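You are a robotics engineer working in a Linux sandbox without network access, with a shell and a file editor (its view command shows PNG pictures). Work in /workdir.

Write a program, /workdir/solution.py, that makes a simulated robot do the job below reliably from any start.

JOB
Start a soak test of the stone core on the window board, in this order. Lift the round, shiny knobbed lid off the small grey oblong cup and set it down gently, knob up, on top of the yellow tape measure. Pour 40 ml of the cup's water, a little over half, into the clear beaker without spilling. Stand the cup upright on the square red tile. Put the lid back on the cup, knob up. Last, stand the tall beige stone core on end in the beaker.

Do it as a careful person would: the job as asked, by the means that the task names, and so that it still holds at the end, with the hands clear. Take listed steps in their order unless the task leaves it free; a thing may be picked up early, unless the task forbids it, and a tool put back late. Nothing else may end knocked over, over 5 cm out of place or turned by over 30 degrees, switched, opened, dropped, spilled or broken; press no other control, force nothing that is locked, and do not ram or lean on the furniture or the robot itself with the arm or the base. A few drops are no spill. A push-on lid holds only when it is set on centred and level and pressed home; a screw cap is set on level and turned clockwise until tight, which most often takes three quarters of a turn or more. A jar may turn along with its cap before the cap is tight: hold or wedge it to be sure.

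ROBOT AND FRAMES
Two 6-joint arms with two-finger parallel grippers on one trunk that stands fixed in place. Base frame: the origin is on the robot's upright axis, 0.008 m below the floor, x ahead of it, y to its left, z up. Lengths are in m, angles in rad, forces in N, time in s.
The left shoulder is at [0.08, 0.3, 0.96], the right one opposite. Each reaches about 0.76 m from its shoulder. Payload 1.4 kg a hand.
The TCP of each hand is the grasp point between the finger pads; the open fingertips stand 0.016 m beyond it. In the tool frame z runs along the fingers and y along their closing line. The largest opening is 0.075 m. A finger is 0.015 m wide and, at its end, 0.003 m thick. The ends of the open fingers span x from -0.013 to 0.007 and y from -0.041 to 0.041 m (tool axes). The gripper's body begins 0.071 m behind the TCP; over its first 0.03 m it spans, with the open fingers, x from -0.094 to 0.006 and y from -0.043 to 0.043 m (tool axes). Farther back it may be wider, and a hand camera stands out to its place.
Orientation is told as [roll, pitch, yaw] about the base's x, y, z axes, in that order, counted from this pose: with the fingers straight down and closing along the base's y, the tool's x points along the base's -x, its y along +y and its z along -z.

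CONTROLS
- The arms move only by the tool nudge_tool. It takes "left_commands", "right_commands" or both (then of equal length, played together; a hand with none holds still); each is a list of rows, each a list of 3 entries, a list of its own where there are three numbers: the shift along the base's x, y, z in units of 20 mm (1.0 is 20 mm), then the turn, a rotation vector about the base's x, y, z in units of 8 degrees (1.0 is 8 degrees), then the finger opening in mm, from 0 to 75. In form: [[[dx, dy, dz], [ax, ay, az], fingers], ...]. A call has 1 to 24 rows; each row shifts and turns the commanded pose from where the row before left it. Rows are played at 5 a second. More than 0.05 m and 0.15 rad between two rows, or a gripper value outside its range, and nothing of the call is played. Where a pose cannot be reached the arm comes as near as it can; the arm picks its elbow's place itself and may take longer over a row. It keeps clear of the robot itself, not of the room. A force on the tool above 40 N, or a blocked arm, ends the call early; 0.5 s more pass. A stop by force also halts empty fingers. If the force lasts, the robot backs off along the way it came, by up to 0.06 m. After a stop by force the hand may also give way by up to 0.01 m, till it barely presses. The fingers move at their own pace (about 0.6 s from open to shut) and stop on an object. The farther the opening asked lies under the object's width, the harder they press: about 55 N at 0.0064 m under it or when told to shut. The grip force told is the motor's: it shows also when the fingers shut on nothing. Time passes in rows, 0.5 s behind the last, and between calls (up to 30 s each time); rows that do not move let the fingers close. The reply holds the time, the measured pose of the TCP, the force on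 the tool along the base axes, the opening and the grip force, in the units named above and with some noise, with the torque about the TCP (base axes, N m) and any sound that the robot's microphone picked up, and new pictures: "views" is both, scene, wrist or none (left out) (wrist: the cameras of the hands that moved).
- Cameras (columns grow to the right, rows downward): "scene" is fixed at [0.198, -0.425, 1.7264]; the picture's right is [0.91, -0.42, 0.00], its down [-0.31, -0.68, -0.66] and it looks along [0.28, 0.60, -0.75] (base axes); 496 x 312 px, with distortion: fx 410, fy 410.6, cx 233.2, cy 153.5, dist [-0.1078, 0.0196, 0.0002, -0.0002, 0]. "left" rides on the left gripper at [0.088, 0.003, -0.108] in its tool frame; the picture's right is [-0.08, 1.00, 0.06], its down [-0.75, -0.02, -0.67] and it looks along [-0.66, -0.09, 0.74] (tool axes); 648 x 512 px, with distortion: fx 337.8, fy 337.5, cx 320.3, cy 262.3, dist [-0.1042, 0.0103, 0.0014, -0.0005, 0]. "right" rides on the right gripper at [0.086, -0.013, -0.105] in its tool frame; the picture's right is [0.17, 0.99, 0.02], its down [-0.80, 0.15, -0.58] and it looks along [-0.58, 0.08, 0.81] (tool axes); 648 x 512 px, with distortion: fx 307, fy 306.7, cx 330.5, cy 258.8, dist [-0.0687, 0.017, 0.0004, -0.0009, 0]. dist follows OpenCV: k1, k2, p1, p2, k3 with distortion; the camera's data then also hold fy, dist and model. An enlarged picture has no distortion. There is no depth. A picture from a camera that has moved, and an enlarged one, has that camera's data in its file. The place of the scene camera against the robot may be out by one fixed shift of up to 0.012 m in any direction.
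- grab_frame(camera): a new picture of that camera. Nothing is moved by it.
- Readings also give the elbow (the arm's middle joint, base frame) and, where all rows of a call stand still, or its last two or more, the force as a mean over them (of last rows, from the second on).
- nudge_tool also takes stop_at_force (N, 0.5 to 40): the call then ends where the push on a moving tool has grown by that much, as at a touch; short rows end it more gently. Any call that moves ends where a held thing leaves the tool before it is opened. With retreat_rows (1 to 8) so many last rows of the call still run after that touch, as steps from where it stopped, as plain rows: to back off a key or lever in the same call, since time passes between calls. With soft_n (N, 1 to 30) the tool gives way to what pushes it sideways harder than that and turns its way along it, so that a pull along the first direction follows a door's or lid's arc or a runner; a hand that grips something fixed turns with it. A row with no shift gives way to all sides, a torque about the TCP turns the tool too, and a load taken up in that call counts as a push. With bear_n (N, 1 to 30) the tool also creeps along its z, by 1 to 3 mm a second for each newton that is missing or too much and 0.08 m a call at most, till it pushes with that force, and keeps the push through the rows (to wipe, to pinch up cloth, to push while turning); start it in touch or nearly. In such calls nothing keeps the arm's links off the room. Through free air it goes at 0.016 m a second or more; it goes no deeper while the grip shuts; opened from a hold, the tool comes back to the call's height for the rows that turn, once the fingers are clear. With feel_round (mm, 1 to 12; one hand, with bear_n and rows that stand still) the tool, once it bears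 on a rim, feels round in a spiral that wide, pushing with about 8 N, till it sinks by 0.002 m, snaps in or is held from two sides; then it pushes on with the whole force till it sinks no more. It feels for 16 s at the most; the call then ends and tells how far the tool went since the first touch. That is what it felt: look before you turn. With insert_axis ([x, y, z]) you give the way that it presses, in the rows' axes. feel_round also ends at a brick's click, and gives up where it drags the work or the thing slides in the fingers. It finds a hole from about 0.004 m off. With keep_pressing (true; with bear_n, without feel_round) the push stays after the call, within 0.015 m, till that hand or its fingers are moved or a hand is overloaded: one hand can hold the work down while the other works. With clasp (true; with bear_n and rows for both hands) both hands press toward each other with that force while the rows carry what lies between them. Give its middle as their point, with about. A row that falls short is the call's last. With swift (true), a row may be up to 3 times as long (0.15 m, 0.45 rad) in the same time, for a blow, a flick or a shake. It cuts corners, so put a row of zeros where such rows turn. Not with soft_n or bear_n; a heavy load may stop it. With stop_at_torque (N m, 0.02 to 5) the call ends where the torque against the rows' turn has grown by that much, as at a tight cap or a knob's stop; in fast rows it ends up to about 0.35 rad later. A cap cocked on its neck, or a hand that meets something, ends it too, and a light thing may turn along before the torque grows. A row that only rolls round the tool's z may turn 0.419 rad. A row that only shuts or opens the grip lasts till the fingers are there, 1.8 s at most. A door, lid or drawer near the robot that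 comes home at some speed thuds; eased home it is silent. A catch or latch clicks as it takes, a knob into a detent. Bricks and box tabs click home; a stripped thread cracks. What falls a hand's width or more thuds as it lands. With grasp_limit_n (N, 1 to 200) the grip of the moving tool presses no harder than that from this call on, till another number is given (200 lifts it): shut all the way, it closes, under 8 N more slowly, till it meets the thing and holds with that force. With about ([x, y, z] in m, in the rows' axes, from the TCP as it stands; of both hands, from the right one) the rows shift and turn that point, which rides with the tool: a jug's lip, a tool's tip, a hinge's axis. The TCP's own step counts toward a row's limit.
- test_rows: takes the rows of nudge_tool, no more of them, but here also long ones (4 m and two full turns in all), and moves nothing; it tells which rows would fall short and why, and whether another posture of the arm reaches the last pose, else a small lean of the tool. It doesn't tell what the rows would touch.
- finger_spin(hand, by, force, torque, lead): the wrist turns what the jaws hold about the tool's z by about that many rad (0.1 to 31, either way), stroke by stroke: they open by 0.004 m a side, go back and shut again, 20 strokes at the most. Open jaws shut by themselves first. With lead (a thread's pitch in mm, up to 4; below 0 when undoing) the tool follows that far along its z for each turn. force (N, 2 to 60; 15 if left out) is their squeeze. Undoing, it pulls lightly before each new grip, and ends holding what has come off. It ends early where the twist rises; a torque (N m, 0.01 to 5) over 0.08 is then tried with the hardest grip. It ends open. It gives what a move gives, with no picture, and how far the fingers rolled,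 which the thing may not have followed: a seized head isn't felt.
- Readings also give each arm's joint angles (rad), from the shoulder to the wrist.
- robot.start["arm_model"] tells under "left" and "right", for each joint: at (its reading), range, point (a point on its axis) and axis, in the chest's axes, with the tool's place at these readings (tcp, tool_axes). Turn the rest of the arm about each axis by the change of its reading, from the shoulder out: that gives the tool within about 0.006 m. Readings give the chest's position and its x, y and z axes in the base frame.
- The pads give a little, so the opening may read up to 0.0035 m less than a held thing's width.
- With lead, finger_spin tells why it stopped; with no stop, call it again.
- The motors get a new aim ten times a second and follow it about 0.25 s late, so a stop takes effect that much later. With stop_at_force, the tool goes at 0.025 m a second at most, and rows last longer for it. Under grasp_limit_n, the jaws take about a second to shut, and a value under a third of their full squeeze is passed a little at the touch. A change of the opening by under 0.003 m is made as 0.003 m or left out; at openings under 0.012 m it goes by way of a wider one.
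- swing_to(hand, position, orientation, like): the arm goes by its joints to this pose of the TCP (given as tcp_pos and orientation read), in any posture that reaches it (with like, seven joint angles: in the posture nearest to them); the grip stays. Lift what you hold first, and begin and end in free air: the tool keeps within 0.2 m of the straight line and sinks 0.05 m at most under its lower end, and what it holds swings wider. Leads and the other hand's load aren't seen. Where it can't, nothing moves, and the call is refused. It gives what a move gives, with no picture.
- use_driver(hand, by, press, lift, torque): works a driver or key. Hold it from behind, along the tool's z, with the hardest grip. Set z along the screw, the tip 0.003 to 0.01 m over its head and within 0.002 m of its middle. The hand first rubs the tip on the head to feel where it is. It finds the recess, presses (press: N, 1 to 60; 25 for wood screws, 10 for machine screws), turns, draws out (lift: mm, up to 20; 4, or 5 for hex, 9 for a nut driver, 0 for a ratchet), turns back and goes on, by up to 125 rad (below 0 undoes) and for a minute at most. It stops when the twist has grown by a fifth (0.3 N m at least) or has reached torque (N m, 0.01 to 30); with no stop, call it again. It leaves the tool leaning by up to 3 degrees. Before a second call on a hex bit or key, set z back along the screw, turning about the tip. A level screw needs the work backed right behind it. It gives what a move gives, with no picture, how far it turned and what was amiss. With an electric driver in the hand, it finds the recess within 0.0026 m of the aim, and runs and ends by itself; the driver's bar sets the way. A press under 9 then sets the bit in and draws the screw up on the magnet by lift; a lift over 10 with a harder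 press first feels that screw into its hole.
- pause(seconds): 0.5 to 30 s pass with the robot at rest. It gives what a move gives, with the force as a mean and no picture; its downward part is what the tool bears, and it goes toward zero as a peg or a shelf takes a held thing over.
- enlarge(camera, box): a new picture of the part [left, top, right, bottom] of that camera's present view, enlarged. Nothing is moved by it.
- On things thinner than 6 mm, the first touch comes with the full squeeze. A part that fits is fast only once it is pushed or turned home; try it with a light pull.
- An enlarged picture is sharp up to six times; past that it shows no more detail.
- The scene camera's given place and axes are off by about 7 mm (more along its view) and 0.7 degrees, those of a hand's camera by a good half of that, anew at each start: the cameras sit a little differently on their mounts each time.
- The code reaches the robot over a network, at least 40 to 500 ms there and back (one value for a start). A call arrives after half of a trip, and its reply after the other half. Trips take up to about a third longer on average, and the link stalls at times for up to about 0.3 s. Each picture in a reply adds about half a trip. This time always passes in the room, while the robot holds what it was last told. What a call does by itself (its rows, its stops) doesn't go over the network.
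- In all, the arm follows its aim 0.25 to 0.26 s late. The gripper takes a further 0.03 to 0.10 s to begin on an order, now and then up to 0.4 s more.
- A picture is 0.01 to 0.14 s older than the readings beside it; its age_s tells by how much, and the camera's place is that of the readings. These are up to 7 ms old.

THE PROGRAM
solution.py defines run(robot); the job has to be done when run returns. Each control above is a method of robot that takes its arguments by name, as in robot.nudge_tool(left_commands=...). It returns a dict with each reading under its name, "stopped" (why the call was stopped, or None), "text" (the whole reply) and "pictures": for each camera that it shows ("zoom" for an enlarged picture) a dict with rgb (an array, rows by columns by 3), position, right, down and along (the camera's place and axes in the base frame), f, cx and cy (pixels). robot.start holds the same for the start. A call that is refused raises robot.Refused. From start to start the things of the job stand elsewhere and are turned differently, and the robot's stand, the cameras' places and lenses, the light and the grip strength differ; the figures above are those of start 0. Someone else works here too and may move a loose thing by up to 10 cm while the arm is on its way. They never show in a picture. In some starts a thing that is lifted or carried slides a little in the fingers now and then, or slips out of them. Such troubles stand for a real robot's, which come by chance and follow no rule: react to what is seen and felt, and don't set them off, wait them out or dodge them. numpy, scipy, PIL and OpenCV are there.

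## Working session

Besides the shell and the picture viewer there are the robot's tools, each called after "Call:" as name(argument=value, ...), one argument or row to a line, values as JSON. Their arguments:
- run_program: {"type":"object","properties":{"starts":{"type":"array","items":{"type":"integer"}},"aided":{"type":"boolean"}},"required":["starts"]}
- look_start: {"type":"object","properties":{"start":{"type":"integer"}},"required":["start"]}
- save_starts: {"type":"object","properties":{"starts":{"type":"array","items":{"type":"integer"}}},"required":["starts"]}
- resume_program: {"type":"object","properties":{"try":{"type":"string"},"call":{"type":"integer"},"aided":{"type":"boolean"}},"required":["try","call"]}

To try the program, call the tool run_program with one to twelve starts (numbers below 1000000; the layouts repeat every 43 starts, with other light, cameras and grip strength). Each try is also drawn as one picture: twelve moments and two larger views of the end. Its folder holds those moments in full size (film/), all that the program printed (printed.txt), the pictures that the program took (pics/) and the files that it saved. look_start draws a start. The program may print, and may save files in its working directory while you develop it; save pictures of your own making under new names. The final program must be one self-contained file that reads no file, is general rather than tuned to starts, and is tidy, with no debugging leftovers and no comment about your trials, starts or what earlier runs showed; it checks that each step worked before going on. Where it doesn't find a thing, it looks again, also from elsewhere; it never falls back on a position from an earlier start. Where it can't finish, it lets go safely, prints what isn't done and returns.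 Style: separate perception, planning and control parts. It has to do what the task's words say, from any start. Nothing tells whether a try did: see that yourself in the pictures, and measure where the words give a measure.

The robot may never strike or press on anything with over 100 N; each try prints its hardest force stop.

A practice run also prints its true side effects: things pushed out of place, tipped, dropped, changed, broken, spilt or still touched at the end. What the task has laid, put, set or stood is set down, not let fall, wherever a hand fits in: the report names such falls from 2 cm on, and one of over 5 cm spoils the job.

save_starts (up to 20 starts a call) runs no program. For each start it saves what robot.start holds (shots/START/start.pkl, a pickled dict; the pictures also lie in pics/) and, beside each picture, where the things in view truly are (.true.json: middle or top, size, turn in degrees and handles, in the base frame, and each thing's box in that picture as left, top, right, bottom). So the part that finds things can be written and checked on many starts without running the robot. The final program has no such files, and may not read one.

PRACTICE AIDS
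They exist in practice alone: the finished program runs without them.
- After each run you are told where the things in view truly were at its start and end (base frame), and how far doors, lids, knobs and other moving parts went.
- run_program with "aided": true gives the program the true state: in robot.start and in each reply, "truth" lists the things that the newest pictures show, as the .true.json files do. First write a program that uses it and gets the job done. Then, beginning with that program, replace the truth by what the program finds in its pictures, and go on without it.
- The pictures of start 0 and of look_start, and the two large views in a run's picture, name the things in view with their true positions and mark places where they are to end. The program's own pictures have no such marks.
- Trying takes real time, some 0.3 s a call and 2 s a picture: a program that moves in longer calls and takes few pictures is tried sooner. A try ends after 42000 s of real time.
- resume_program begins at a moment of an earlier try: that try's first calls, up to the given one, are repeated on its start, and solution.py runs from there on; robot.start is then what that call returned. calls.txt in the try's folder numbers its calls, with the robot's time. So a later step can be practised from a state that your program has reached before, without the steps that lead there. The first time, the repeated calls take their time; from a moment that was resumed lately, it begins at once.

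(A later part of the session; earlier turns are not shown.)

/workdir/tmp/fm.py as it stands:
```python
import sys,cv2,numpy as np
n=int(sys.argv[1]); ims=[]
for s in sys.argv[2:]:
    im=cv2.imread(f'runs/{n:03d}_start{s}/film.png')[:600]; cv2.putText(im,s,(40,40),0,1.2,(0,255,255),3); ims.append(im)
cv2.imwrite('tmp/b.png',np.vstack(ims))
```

Call:
run_program(
  starts=[524,528,532,536,540,544],
  aided=false,
)

```text
start 524: the program ran to its end; ended at 309 s after 162 calls; force stops 0; side effects: none; picture: runs/039_start524/film.png
truly, at the start (base frame, m): plug middle [0.522, 0.103, 0.956], turned -130.0 degrees; tape measure middle [0.392, 0.124, 0.895], turned -35.0 degrees; gauging cup middle [0.522, 0.103, 0.905], turned -130.0 degrees; test beaker middle [0.518, 0.232, 0.913], turned 5.0 degrees; lifted quarry tile middle [0.482, 0.367, 0.878], turned -170.0 degrees; stone core middle [0.561, -0.041, 0.94], turned -62.0 degrees; yellow card middle [0.4, -0.075, 0.869], its own corners [[0.375, -0.048, 0.868], [0.376, -0.103, 0.868], [0.426, -0.102, 0.868], [0.425, -0.047, 0.868]], 100% lying open; laser level middle [0.464, 0.695, 0.989], turned -102.0 degrees
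truly, at the end (base frame, m): plug middle [0.486, 0.37, 0.976], turned -108.0 degrees; tape measure middle [0.392, 0.124, 0.895], turned -35.0 degrees; gauging cup middle [0.486, 0.369, 0.925], turned 180.0 degrees; test beaker middle [0.518, 0.232, 0.913], turned 5.0 degrees; lifted quarry tile middle [0.482, 0.367, 0.878], turned -170.0 degrees; stone core middle [0.522, 0.231, 0.944], turned -65.0 degrees; laser level head middle [0.469, 0.694, 1.023], turned to 0.0 degrees (shut 0.0, open 360.0); laser level middle [0.464, 0.695, 0.989], turned -102.0 degrees
truly, parts that move: front window right casement turns from 0 (shut) to 75 (open) degrees: 0 at the start, 0 to 0 on the way, 0 at the end; tape measure hook slides from 0 (shut) to 73 (open) mm: -0 at the start, -0 to -0 on the way, -0 at the end; laser level head turns from 0 (shut) to 360 (open) degrees: 0 at the start, 0 to 0 on the way, 0 at the end
Done: find the things
Done: set the lid on the tape measure
Poured 41.1 ml of 71.3 ml.
Done: pour 40 ml into the beaker and stand the cup on the tile
Done: put the lid back on the cup
Done: stand the core in the beaker
Done: check that all still stands in its place

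start 528: the program ran to its end; ended at 215 s after 138 calls; force stops 0; side effects: none; picture: runs/039_start528/film.png
truly, at the start (base frame, m): plug middle [0.473, -0.109, 0.958], turned 142.0 degrees; tape measure middle [0.504, 0.096, 0.896], turned -158.0 degrees; gauging cup middle [0.473, -0.109, 0.907], turned 142.0 degrees; test beaker middle [0.657, 0.09, 0.914], turned -77.0 degrees; lifted quarry tile middle [0.595, 0.274, 0.879], turned -88.0 degrees; stone core middle [0.658, -0.065, 0.942], turned 17.0 degrees; yellow card middle [0.463, -0.205, 0.87], its own corners [[0.441, -0.175, 0.87], [0.435, -0.229, 0.87], [0.485, -0.235, 0.87], [0.491, -0.18, 0.87]], 100% lying open; tape measure hook middle [0.466, 0.08, 0.882], slid to -0.0 (shut 0.0, open 0.072); scrap of red barrier tape middle [0.556, -0.267, 0.875], its own corners [[0.476, -0.253, 0.87], [0.484, -0.304, 0.873], [0.635, -0.282, 0.872], [0.628, -0.233, 0.87]], 81% lying open; laser level power button middle [0.568, 0.572, 0.911], slid to -0.0 (shut 0.0, open 0.003); laser level middle [0.631, 0.549, 0.99], turned -110.0 degrees; laser level head middle [0.636, 0.547, 1.024], turned to 0.0 degrees (shut 0.0, open 360.0)
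truly, at the end (base frame, m): plug middle [0.593, 0.27, 0.978], turned -178.0 degrees; tape measure middle [0.504, 0.096, 0.896], turned -158.0 degrees; gauging cup middle [0.593, 0.272, 0.927], turned -170.0 degrees; test beaker middle [0.657, 0.09, 0.914], turned -77.0 degrees; lifted quarry tile middle [0.595, 0.274, 0.879], turned -88.0 degrees; stone core middle [0.658, 0.09, 0.946], turned -3.0 degrees; yellow card middle [0.463, -0.205, 0.87], its own corners [[0.441, -0.175, 0.87], [0.435, -0.229, 0.87], [0.485, -0.235, 0.87], [0.491, -0.18, 0.87]], 100% lying open; laser level head middle [0.636, 0.547, 1.024], turned to 0.0 degrees (shut 0.0, open 360.0); scrap of red barrier tape middle [0.556, -0.267, 0.875], its own corners [[0.476, -0.253, 0.87], [0.484, -0.304, 0.873], [0.635, -0.282, 0.872], [0.628, -0.233, 0.87]], 81% lying open
truly, parts that move: tape measure hook slides from 0 (shut) to 72 (open) mm: -0 at the start, -0 to -0 on the way, -0 at the end; laser level power button slides from 0 (shut) to 3 (open) mm: -0 at the start, -0 to -0 on the way, -0 at the end; laser level head turns from 0 (shut) to 360 (open) degrees: 0 at the start, 0 to 0 on the way, 0 at the end; front window right casement turns from 0 (shut) to 75 (open) degrees: 0 at the start, 0 to 0 on the way, 0 at the end
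Done: find the things
Done: set the lid on the tape measure
Poured 38.2 ml of 72.1 ml.
Done: pour 40 ml into the beaker and stand the cup on the tile
Done: put the lid back on the cup
Done: stand the core in the beaker
Done: check that all still stands in its place

start 532: the program ran to its end; ended at 187 s after 127 calls; force stops 0; side effects: none; picture: runs/039_start532/film.png
truly, at the start (base frame, m): plug middle [0.458, 0.04, 0.957], turned -128.0 degrees; tape measure middle [0.44, 0.239, 0.895], turned -31.0 degrees; gauging cup middle [0.485, 0.049, 0.906], turned 19.0 degrees; test beaker middle [0.564, 0.306, 0.914], turned -149.0 degrees; lifted quarry tile middle [0.467, 0.473, 0.879], turned 123.0 degrees; stone core middle [0.586, 0.102, 0.941], turned 15.0 degrees; yellow card middle [0.429, -0.06, 0.87], its own corners [[0.401, -0.035, 0.869], [0.407, -0.09, 0.869], [0.457, -0.084, 0.869], [0.45, -0.029, 0.869]], 100% lying open; scrap of red barrier tape middle [0.533, -0.1, 0.874], its own corners [[0.452, -0.104, 0.869], [0.471, -0.152, 0.873], [0.613, -0.097, 0.871], [0.596, -0.051, 0.869]], 81% lying open; laser level middle [0.428, 0.713, 0.989], turned -97.0 degrees
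truly, at the end (base frame, m): plug middle [0.467, 0.473, 0.977], turned -79.0 degrees; tape measure middle [0.44, 0.239, 0.895], turned -31.0 degrees; gauging cup middle [0.468, 0.473, 0.926], turned 19.0 degrees; test beaker middle [0.564, 0.306, 0.914], turned -149.0 degrees; lifted quarry tile middle [0.467, 0.473, 0.879], turned 123.0 degrees; stone core middle [0.564, 0.304, 0.945], turned 17.0 degrees; laser level head middle [0.432, 0.712, 1.024], turned to 0.0 degrees (shut 0.0, open 360.0); laser level middle [0.428, 0.713, 0.989], turned -97.0 degrees
truly, parts that move: front window right casement turns from 0 (shut) to 75 (open) degrees: 0 at the start, 0 to 0 on the way, 0 at the end; tape measure hook slides from 0 (shut) to 71 (open) mm: -0 at the start, -0 to -0 on the way, -0 at the end; laser level head turns from 0 (shut) to 360 (open) degrees: 0 at the start, 0 to 0 on the way, 0 at the end; laser level power button slides from 0 (shut) to 3 (open) mm: -0 at the start, -0 to -0 on the way, -0 at the end; front window left casement turns from 0 (shut) to 75 (open) degrees: 0 at the start, 0 to 0 on the way, 0 at the end
Done: find the things
Done: set the lid on the tape measure
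Poured 40.5 ml of 72.9 ml.
Done: pour 40 ml into the beaker and stand the cup on the tile
Done: put the lid back on the cup
Done: stand the core in the beaker
Done: check that all still stands in its place

start 536: the program ran to its end; ended at 265 s after 140 calls; force stops 0; side effects: none; picture: runs/039_start536/film.png
truly, at the start (base frame, m): plug middle [0.391, -0.025, 0.945], turned -88.0 degrees; tape measure middle [0.504, 0.116, 0.883], turned 92.0 degrees; gauging cup middle [0.391, -0.025, 0.894], turned -88.0 degrees; test beaker middle [0.503, 0.215, 0.901], turned -88.0 degrees; lifted quarry tile middle [0.523, 0.351, 0.866], turned 69.0 degrees; stone core middle [0.602, 0.003, 0.929], turned 177.0 degrees; yellow card middle [0.406, -0.123, 0.857], its own corners [[0.383, -0.093, 0.857], [0.379, -0.148, 0.857], [0.429, -0.152, 0.857], [0.433, -0.098, 0.857]], 100% lying open; scrap of red barrier tape middle [0.5, -0.184, 0.862], its own corners [[0.42, -0.171, 0.857], [0.429, -0.222, 0.86], [0.579, -0.197, 0.859], [0.571, -0.148, 0.857]], 81% lying open; laser level middle [0.559, 0.634, 0.977], turned -109.0 degrees; laser level head middle [0.563, 0.633, 1.011], turned to 0.0 degrees (shut 0.0, open 360.0)
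truly, at the end (base frame, m): plug middle [0.522, 0.35, 0.965], turned -19.0 degrees; tape measure middle [0.504, 0.116, 0.883], turned 92.0 degrees; gauging cup middle [0.522, 0.35, 0.914], turned 1.0 degrees; test beaker middle [0.503, 0.215, 0.901], turned -88.0 degrees; lifted quarry tile middle [0.523, 0.351, 0.866], turned 69.0 degrees; stone core middle [0.508, 0.214, 0.933], turned -179.0 degrees; laser level head middle [0.563, 0.633, 1.011], turned to 0.0 degrees (shut 0.0, open 360.0); laser level middle [0.559, 0.634, 0.977], turned -109.0 degrees; tape measure hook middle [0.503, 0.157, 0.869], slid to -0.0 (shut 0.0, open 0.072); yellow card middle [0.406, -0.123, 0.857], its own corners [[0.383, -0.093, 0.857], [0.379, -0.148, 0.857], [0.429, -0.152, 0.857], [0.433, -0.098, 0.857]], 100% lying open
truly, parts that move: laser level head turns from 0 (shut) to 360 (open) degrees: 0 at the start, 0 to 0 on the way, 0 at the end; tape measure hook slides from 0 (shut) to 72 (open) mm: -0 at the start, -0 to -0 on the way, -0 at the end; laser level power button slides from 0 (shut) to 3 (open) mm: -0 at the start, -0 to -0 on the way, -0 at the end; front window right casement turns from 0 (shut) to 75 (open) degrees: 0 at the start, 0 to 0 on the way, 0 at the end
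Done: find the things
Done: set the lid on the tape measure
Poured 41.2 ml of 73.7 ml.
Done: pour 40 ml into the beaker and stand the cup on the tile
Done: put the lid back on the cup
Done: stand the core in the beaker
Done: check that all still stands in its place

start 540: the program ran to its end; ended at 228 s after 134 calls; force stops 0; side effects: none; picture: runs/039_start540/film.png
truly, at the start (base frame, m): plug middle [0.442, 0.025, 0.96], turned 140.0 degrees; tape measure middle [0.512, 0.15, 0.898], turned 16.0 degrees; gauging cup middle [0.442, 0.025, 0.909], turned 140.0 degrees; test beaker middle [0.523, 0.25, 0.916], turned -75.0 degrees; lifted quarry tile middle [0.482, 0.431, 0.881], turned 117.0 degrees; stone core middle [0.613, 0.018, 0.944], turned -17.0 degrees; yellow card middle [0.43, -0.098, 0.872], its own corners [[0.406, -0.07, 0.871], [0.405, -0.125, 0.871], [0.455, -0.126, 0.871], [0.456, -0.071, 0.872]], 100% lying open; scrap of red barrier tape middle [0.527, -0.154, 0.877], its own corners [[0.447, -0.146, 0.871], [0.458, -0.196, 0.875], [0.607, -0.163, 0.874], [0.597, -0.114, 0.871]], 81% lying open; laser level middle [0.543, 0.666, 0.992], turned -106.0 degrees
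truly, at the end (base frame, m): plug middle [0.484, 0.431, 0.98], turned -160.0 degrees; tape measure middle [0.512, 0.15, 0.898], turned 16.0 degrees; gauging cup middle [0.485, 0.433, 0.929], turned -160.0 degrees; test beaker middle [0.523, 0.25, 0.916], turned -75.0 degrees; lifted quarry tile middle [0.482, 0.431, 0.881], turned 117.0 degrees; stone core middle [0.527, 0.249, 0.948], turned -26.0 degrees; laser level power button middle [0.478, 0.684, 0.913], slid to -0.0 (shut 0.0, open 0.003); laser level head middle [0.548, 0.664, 1.026], turned to 0.0 degrees (shut 0.0, open 360.0); laser level middle [0.543, 0.666, 0.992], turned -106.0 degrees
truly, parts that move: laser level head turns from 0 (shut) to 360 (open) degrees: 0 at the start, 0 to 0 on the way, 0 at the end; tape measure hook slides from 0 (shut) to 72 (open) mm: -0 at the start, -0 to -0 on the way, -0 at the end; laser level power button slides from 0 (shut) to 3 (open) mm: -0 at the start, -0 to -0 on the way, -0 at the end; front window right casement turns from 0 (shut) to 75 (open) degrees: 0 at the start, 0 to 0 on the way, 0 at the end
Done: find the things
Done: set the lid on the tape measure
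Poured 39.7 ml of 72.1 ml.
Done: pour 40 ml into the beaker and stand the cup on the tile
Done: put the lid back on the cup
Done: stand the core in the beaker
Done: check that all still stands in its place

start 544: the program ran to its end; ended at 274 s after 189 calls; force stops 0; side effects: none; picture: runs/039_start544/film.png
truly, at the start (base frame, m): plug middle [0.584, 0.001, 0.953], turned -20.0 degrees; tape measure middle [0.686, 0.155, 0.893], turned 155.0 degrees; gauging cup middle [0.584, 0.001, 0.902], turned -139.0 degrees; test beaker middle [0.518, 0.243, 0.91], turned -96.0 degrees; lifted quarry tile middle [0.531, 0.422, 0.875], turned 44.0 degrees; stone core middle [0.698, -0.03, 0.937], turned 29.0 degrees; yellow card middle [0.563, -0.093, 0.866], its own corners [[0.535, -0.069, 0.865], [0.541, -0.124, 0.865], [0.591, -0.118, 0.865], [0.585, -0.063, 0.865]], 100% lying open; scrap of red barrier tape middle [0.667, -0.134, 0.871], its own corners [[0.586, -0.138, 0.865], [0.605, -0.186, 0.869], [0.747, -0.131, 0.867], [0.73, -0.085, 0.865]], 81% lying open
truly, at the end (base frame, m): plug middle [0.535, 0.424, 0.973], turned 17.0 degrees; tape measure middle [0.686, 0.155, 0.893], turned 155.0 degrees; gauging cup middle [0.535, 0.424, 0.922], turned -169.0 degrees; test beaker middle [0.518, 0.243, 0.91], turned -96.0 degrees; lifted quarry tile middle [0.531, 0.422, 0.875], turned 44.0 degrees; stone core middle [0.52, 0.244, 0.941], turned 28.0 degrees; laser level head middle [0.568, 0.678, 1.02], turned to 0.0 degrees (shut 0.0, open 360.0); laser level middle [0.563, 0.679, 0.986], turned -97.0 degrees
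truly, parts that move: tape measure hook slides from 0 (shut) to 75 (open) mm: -0 at the start, -0 to -0 on the way, -0 at the end; laser level head turns from 0 (shut) to 360 (open) degrees: 0 at the start, 0 to 0 on the way, 0 at the end; laser level power button slides from 0 (shut) to 3 (open) mm: -0 at the start, -0 to -0 on the way, -0 at the end; front window right casement turns from 0 (shut) to 75 (open) degrees: 0 at the start, 0 to 0 on the way, 0 at the end
Done: find the things
Done: set the lid on the tape measure
Trouble: the cup slid in the fingers
Poured 41.9 ml of 72.1 ml.
Done: pour 40 ml into the beaker and stand the cup on the tile
Done: put the lid back on the cup
Done: stand the core in the beaker
Done: check that all still stands in its place
```

```bash
cd /workdir && python3 tmp/fm.py 39 524 528 532 && cp tmp/b.png tmp/c.png && python3 tmp/fm.py 39 536 540 544 && python3 tmp/lv.py 39 '{524:(.518,.232,.913,.522,.231),528:(.657,.09,.914,.658,.09),532:(.564,.306,.914,.564,.304),536:(.503,.215,.901,.508,.214),540:(.523,.25,.916,.527,.249),544:(.518,.243,.91,.52,.244)}'; md5sum solution.py runs/039_start544/solution.py runs/038_start500/solution.py; grep -nE "open\(|pickle|truth|imwrite|\.save\(|import " solution.py; awk 'length>100' solution.py | wc -l; sed -n 1,39p solution.py
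```

```text
524 /192_left.json score 0.51 shown 0.94
528 /162_left.json score 0.50 shown 0.94
532 /149_left.json score 0.48 shown 0.95
536 /166_left.json score 0.53 shown 0.97
540 /160_left.json score 0.51 shown 1.00
544 /217_left.json score 0.47 shown 1.00
27d8ecbe1a0dda5f6b21071a01f46c8a  solution.py
27d8ecbe1a0dda5f6b21071a01f46c8a  runs/039_start544/solution.py
27d8ecbe1a0dda5f6b21071a01f46c8a  runs/038_start500/solution.py
6:from contextlib import contextmanager, suppress
7:from copy import copy
8:from dataclasses import dataclass, field, replace
9:from functools import cached_property, lru_cache, partial
10:from itertools import combinations, product, zip_longest
12:import cv2
13:import numpy as np
14:from numpy.linalg import inv, norm
15:from scipy.optimize import brentq
16:from scipy.signal import find_peaks
17:from scipy.spatial import ConvexHull
18:from scipy.spatial.transform import Rotation
0
"""Start a soak test: lid aside, 40 ml into the beaker, cup on the tile, lid back, core in.

The parts, in order: geometry, models of the robot and the things, perception, planning,
control, and the job itself. Lengths are in m, angles in rad, poses are 4 x 4 matrices.
"""
from contextlib import contextmanager, suppress
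from copy import copy
from dataclasses import dataclass, field, replace
from functools import cached_property, lru_cache, partial
from itertools import combinations, product, zip_longest

import cv2
import numpy as np
from numpy.linalg import inv, norm
from scipy.optimize import brentq
from scipy.signal import find_peaks
from scipy.spatial import ConvexHull
from scipy.spatial.transform import Rotation

DEG = np.pi / 180
ML = 1e-6
DOSE = 40 * ML
UP = np.array([0.0, 0.0, 1.0])


class Trouble(Exception):
    """A step did not work."""


class BadGrip(Trouble):
    """A hand can't do its task with the grip that it has."""


class NoPlan(Trouble):
    """As things seem to stand, no hand can do a task."""


class NoOutlook(Trouble):
    """A hand can't go where its camera would show a thing."""
```

View /workdir/tmp/c.png

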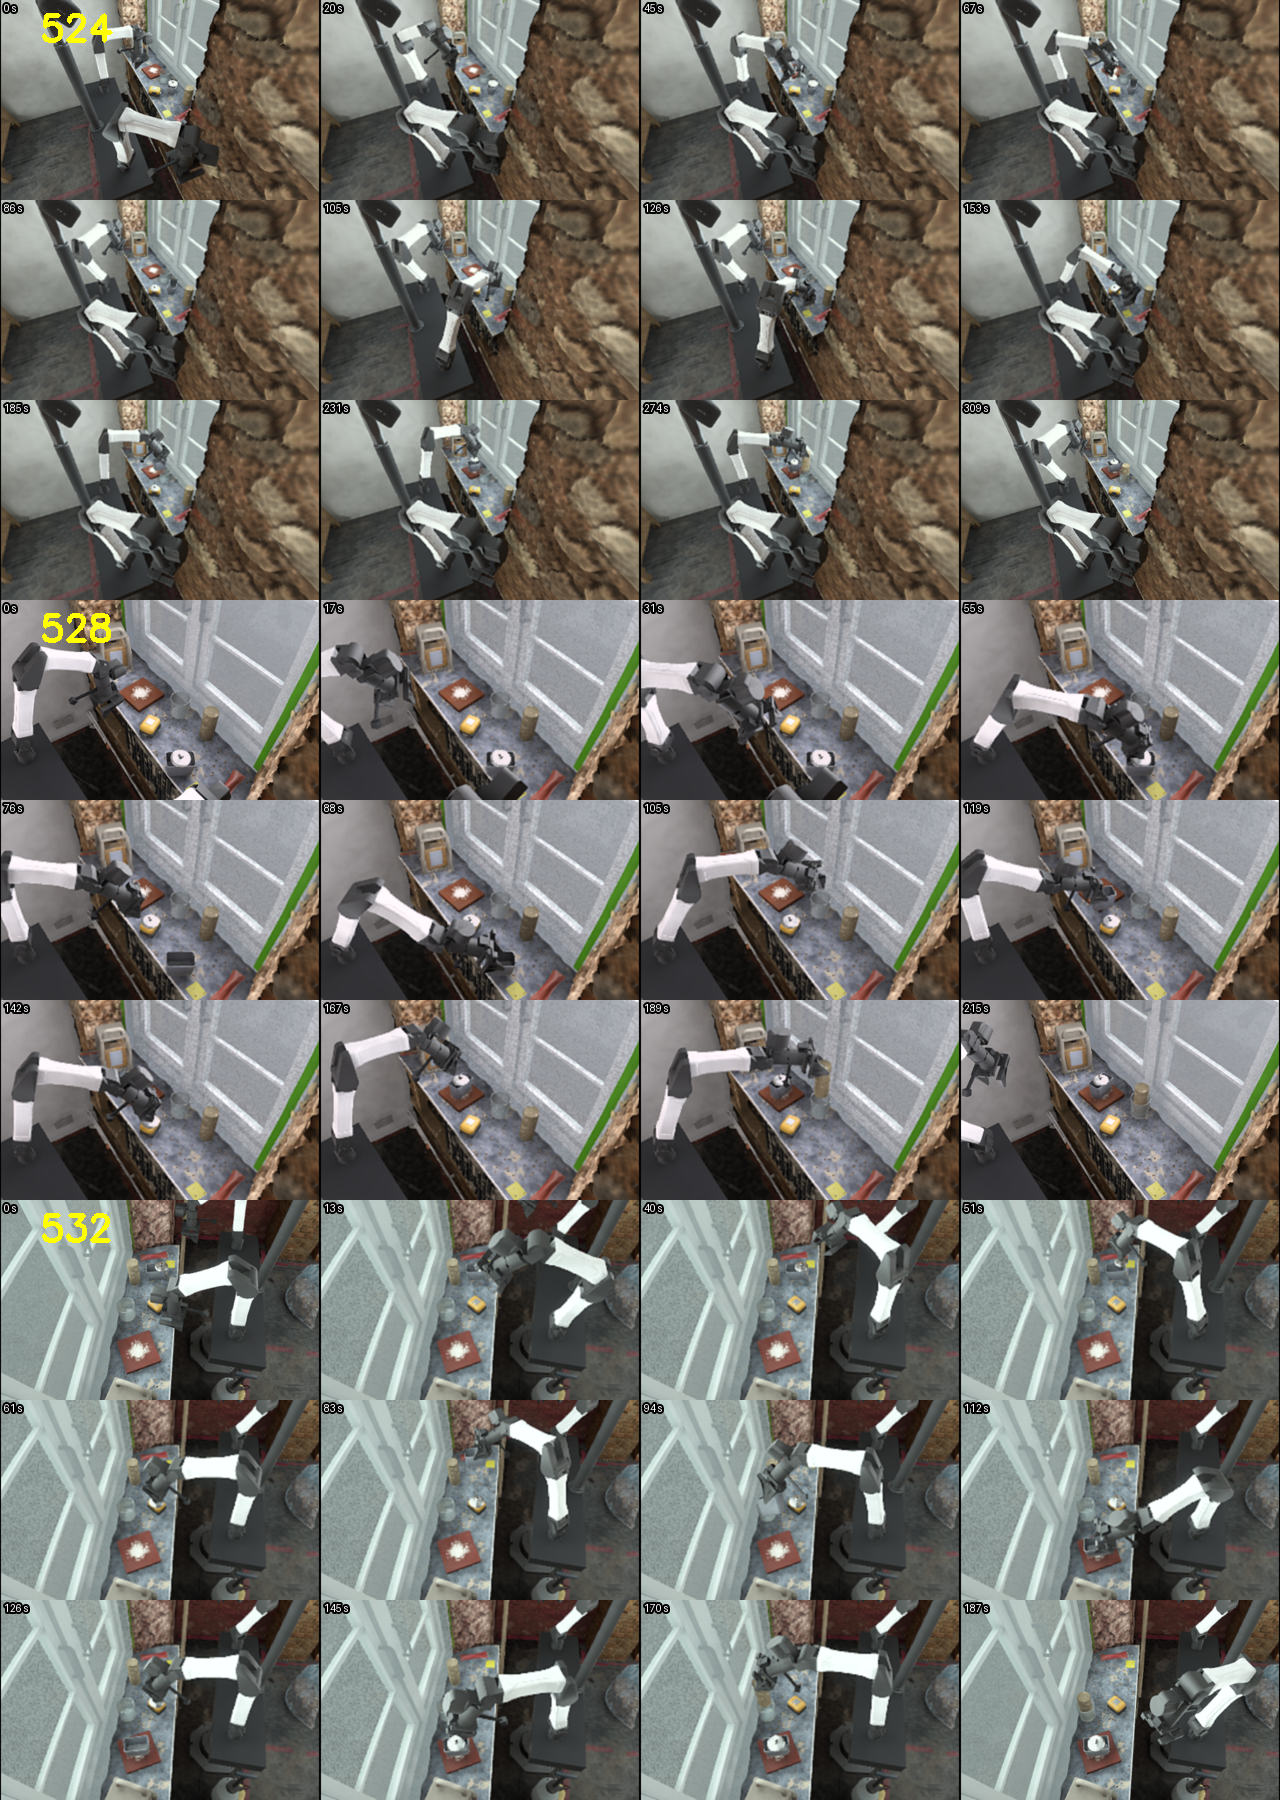

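View /workdir/tmp/b.png

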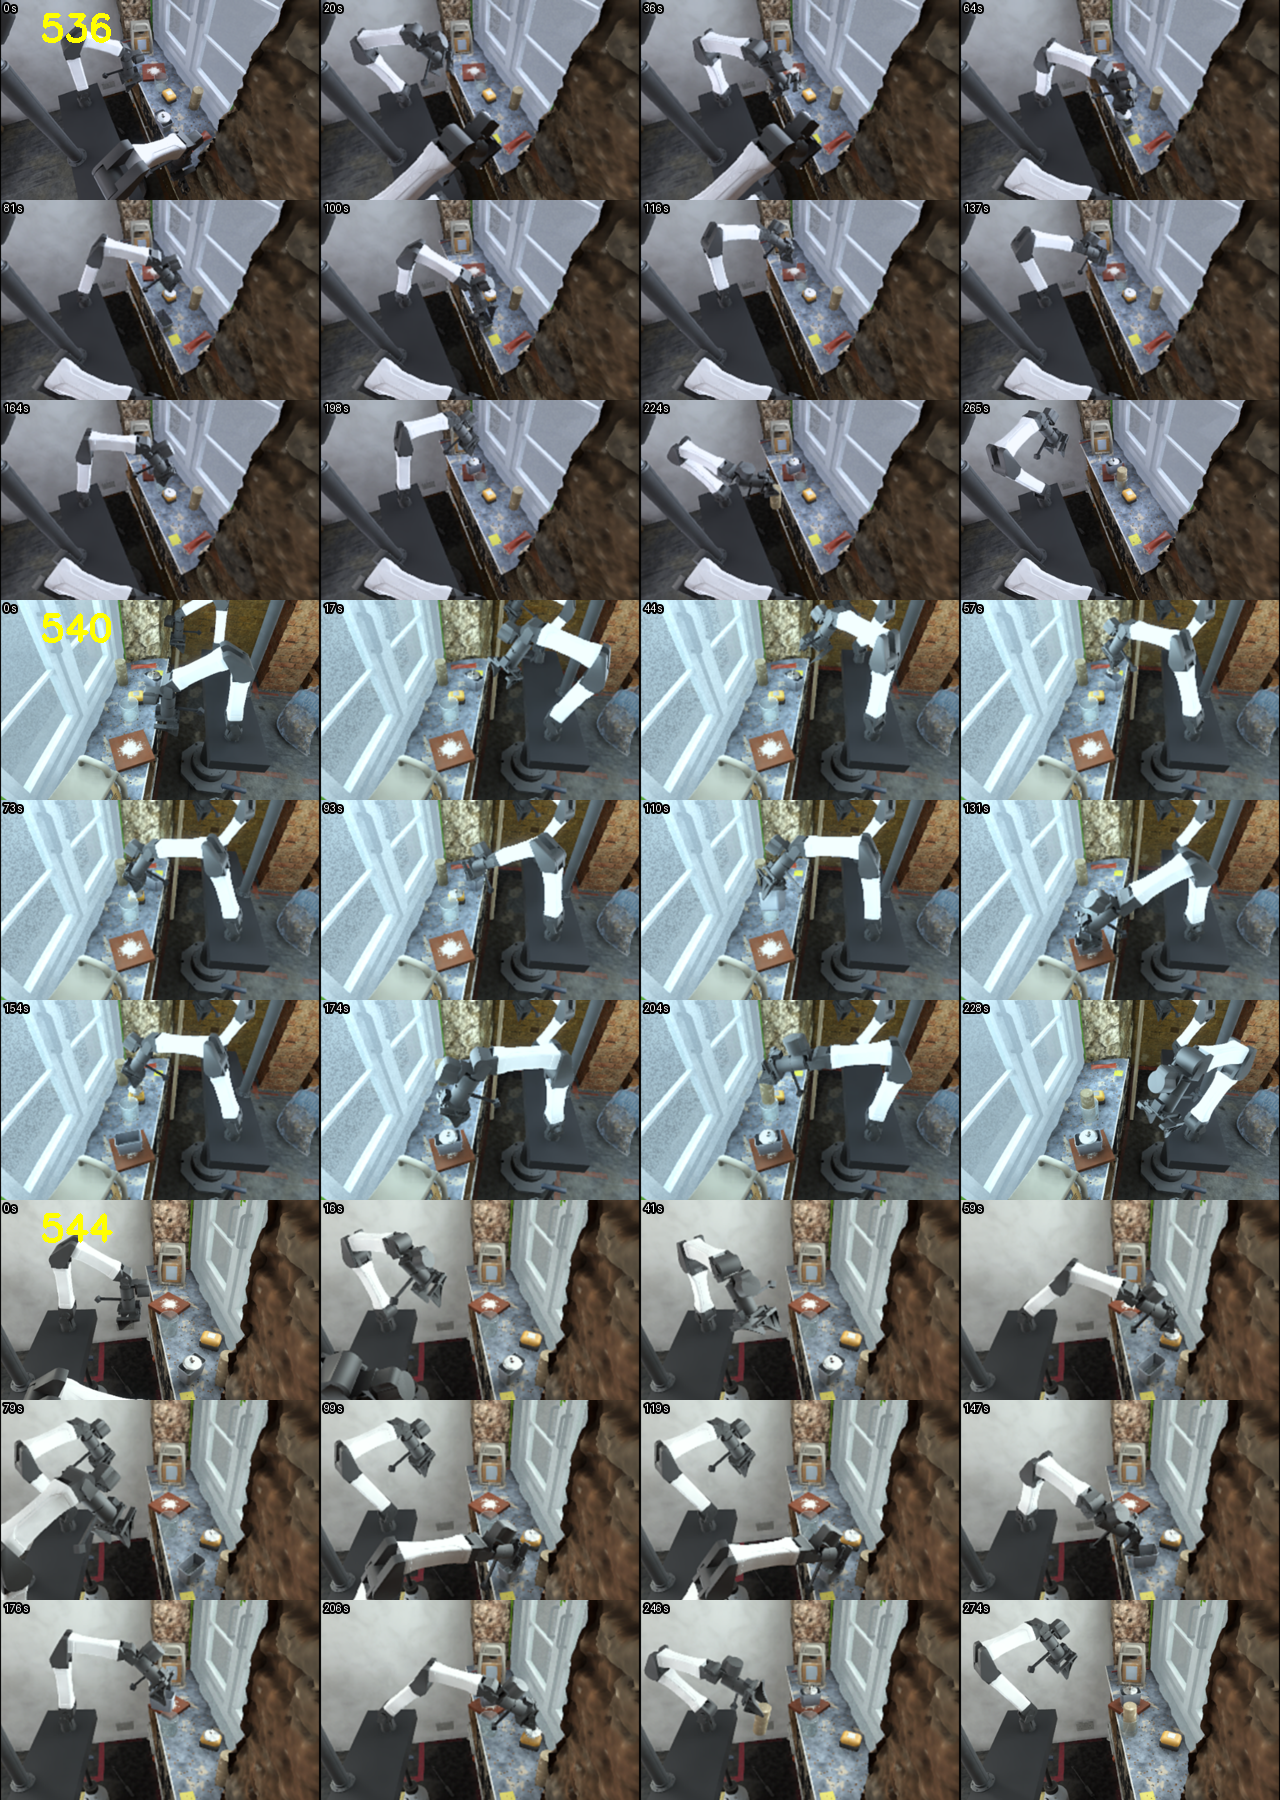

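View /workdir/tmp/a.png

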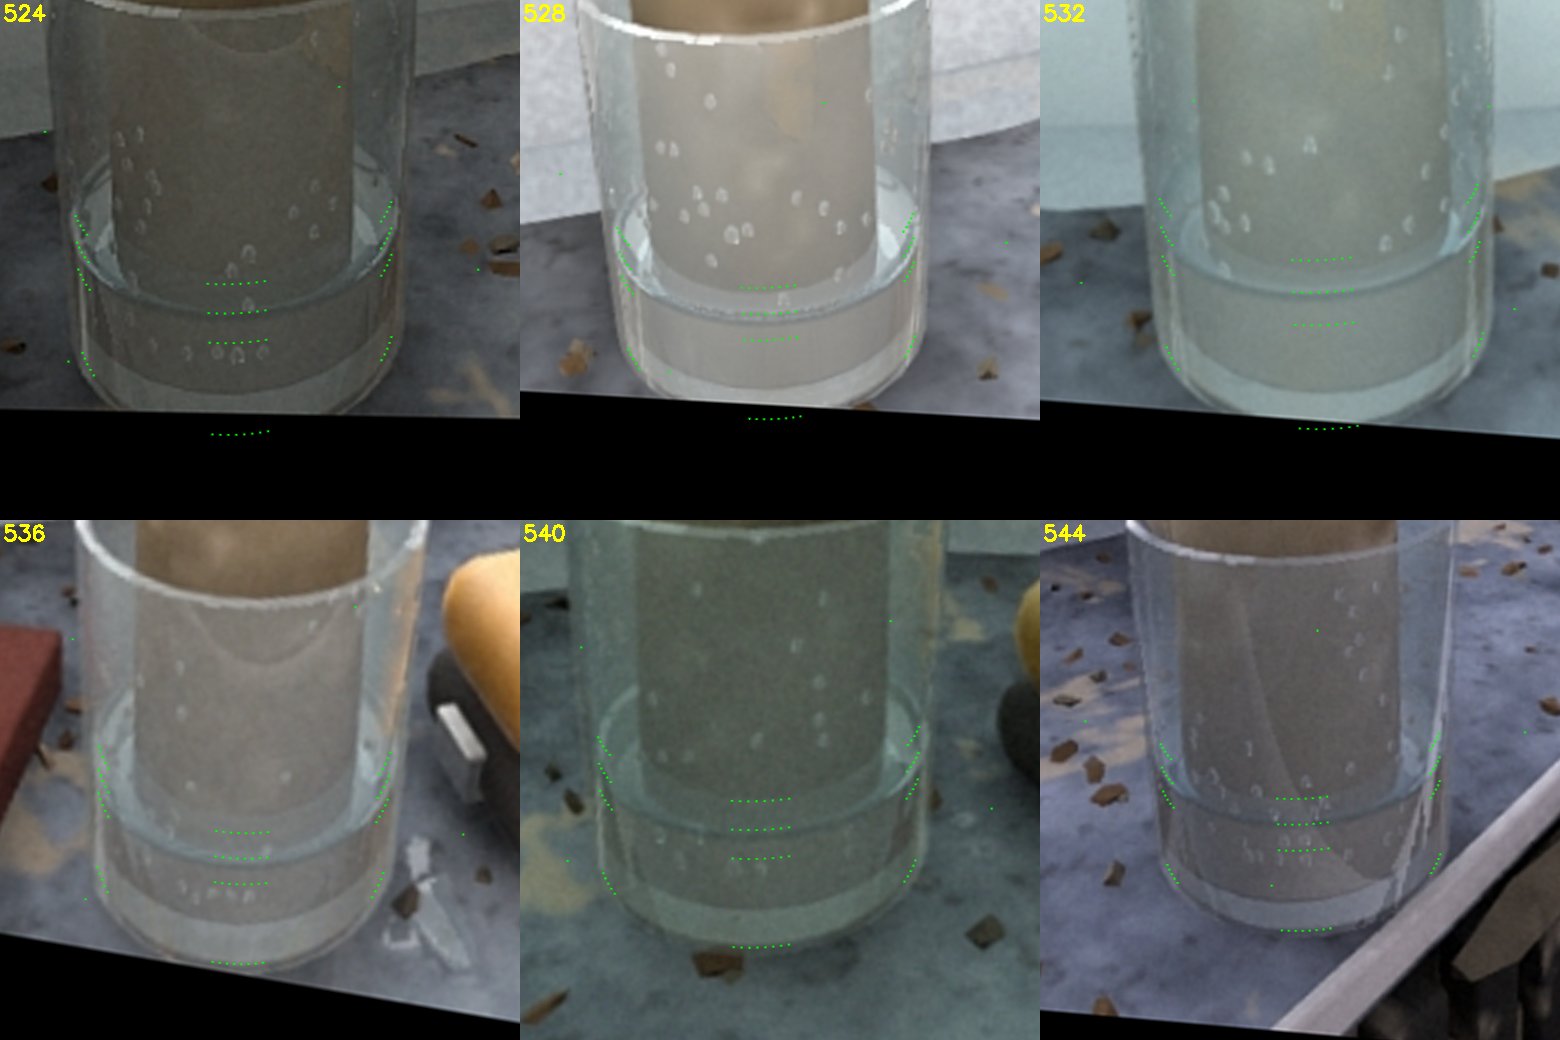

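```bash
cd /workdir && python3 -c "import ast;ast.parse(open('solution.py').read())" && md5sum solution.py && grep -h Poured runs/03[89]_start*/printed.txt | sort | sed -n '1p;$p' && grep -c "^Done" runs/03[89]_start*/printed.txt
```

```text
27d8ecbe1a0dda5f6b21071a01f46c8a  solution.py
Poured 37.4 ml of 71.3 ml.
Poured 41.9 ml of 72.1 ml.
runs/038_start500/printed.txt:6
runs/038_start504/printed.txt:6
runs/038_start508/printed.txt:6
runs/038_start512/printed.txt:6
runs/038_start516/printed.txt:6
runs/038_start520/printed.txt:2
runs/039_start524/printed.txt:6
runs/039_start528/printed.txt:6
runs/039_start532/printed.txt:6
runs/039_start536/printed.txt:6
runs/039_start540/printed.txt:6
runs/039_start544/printed.txt:6
```

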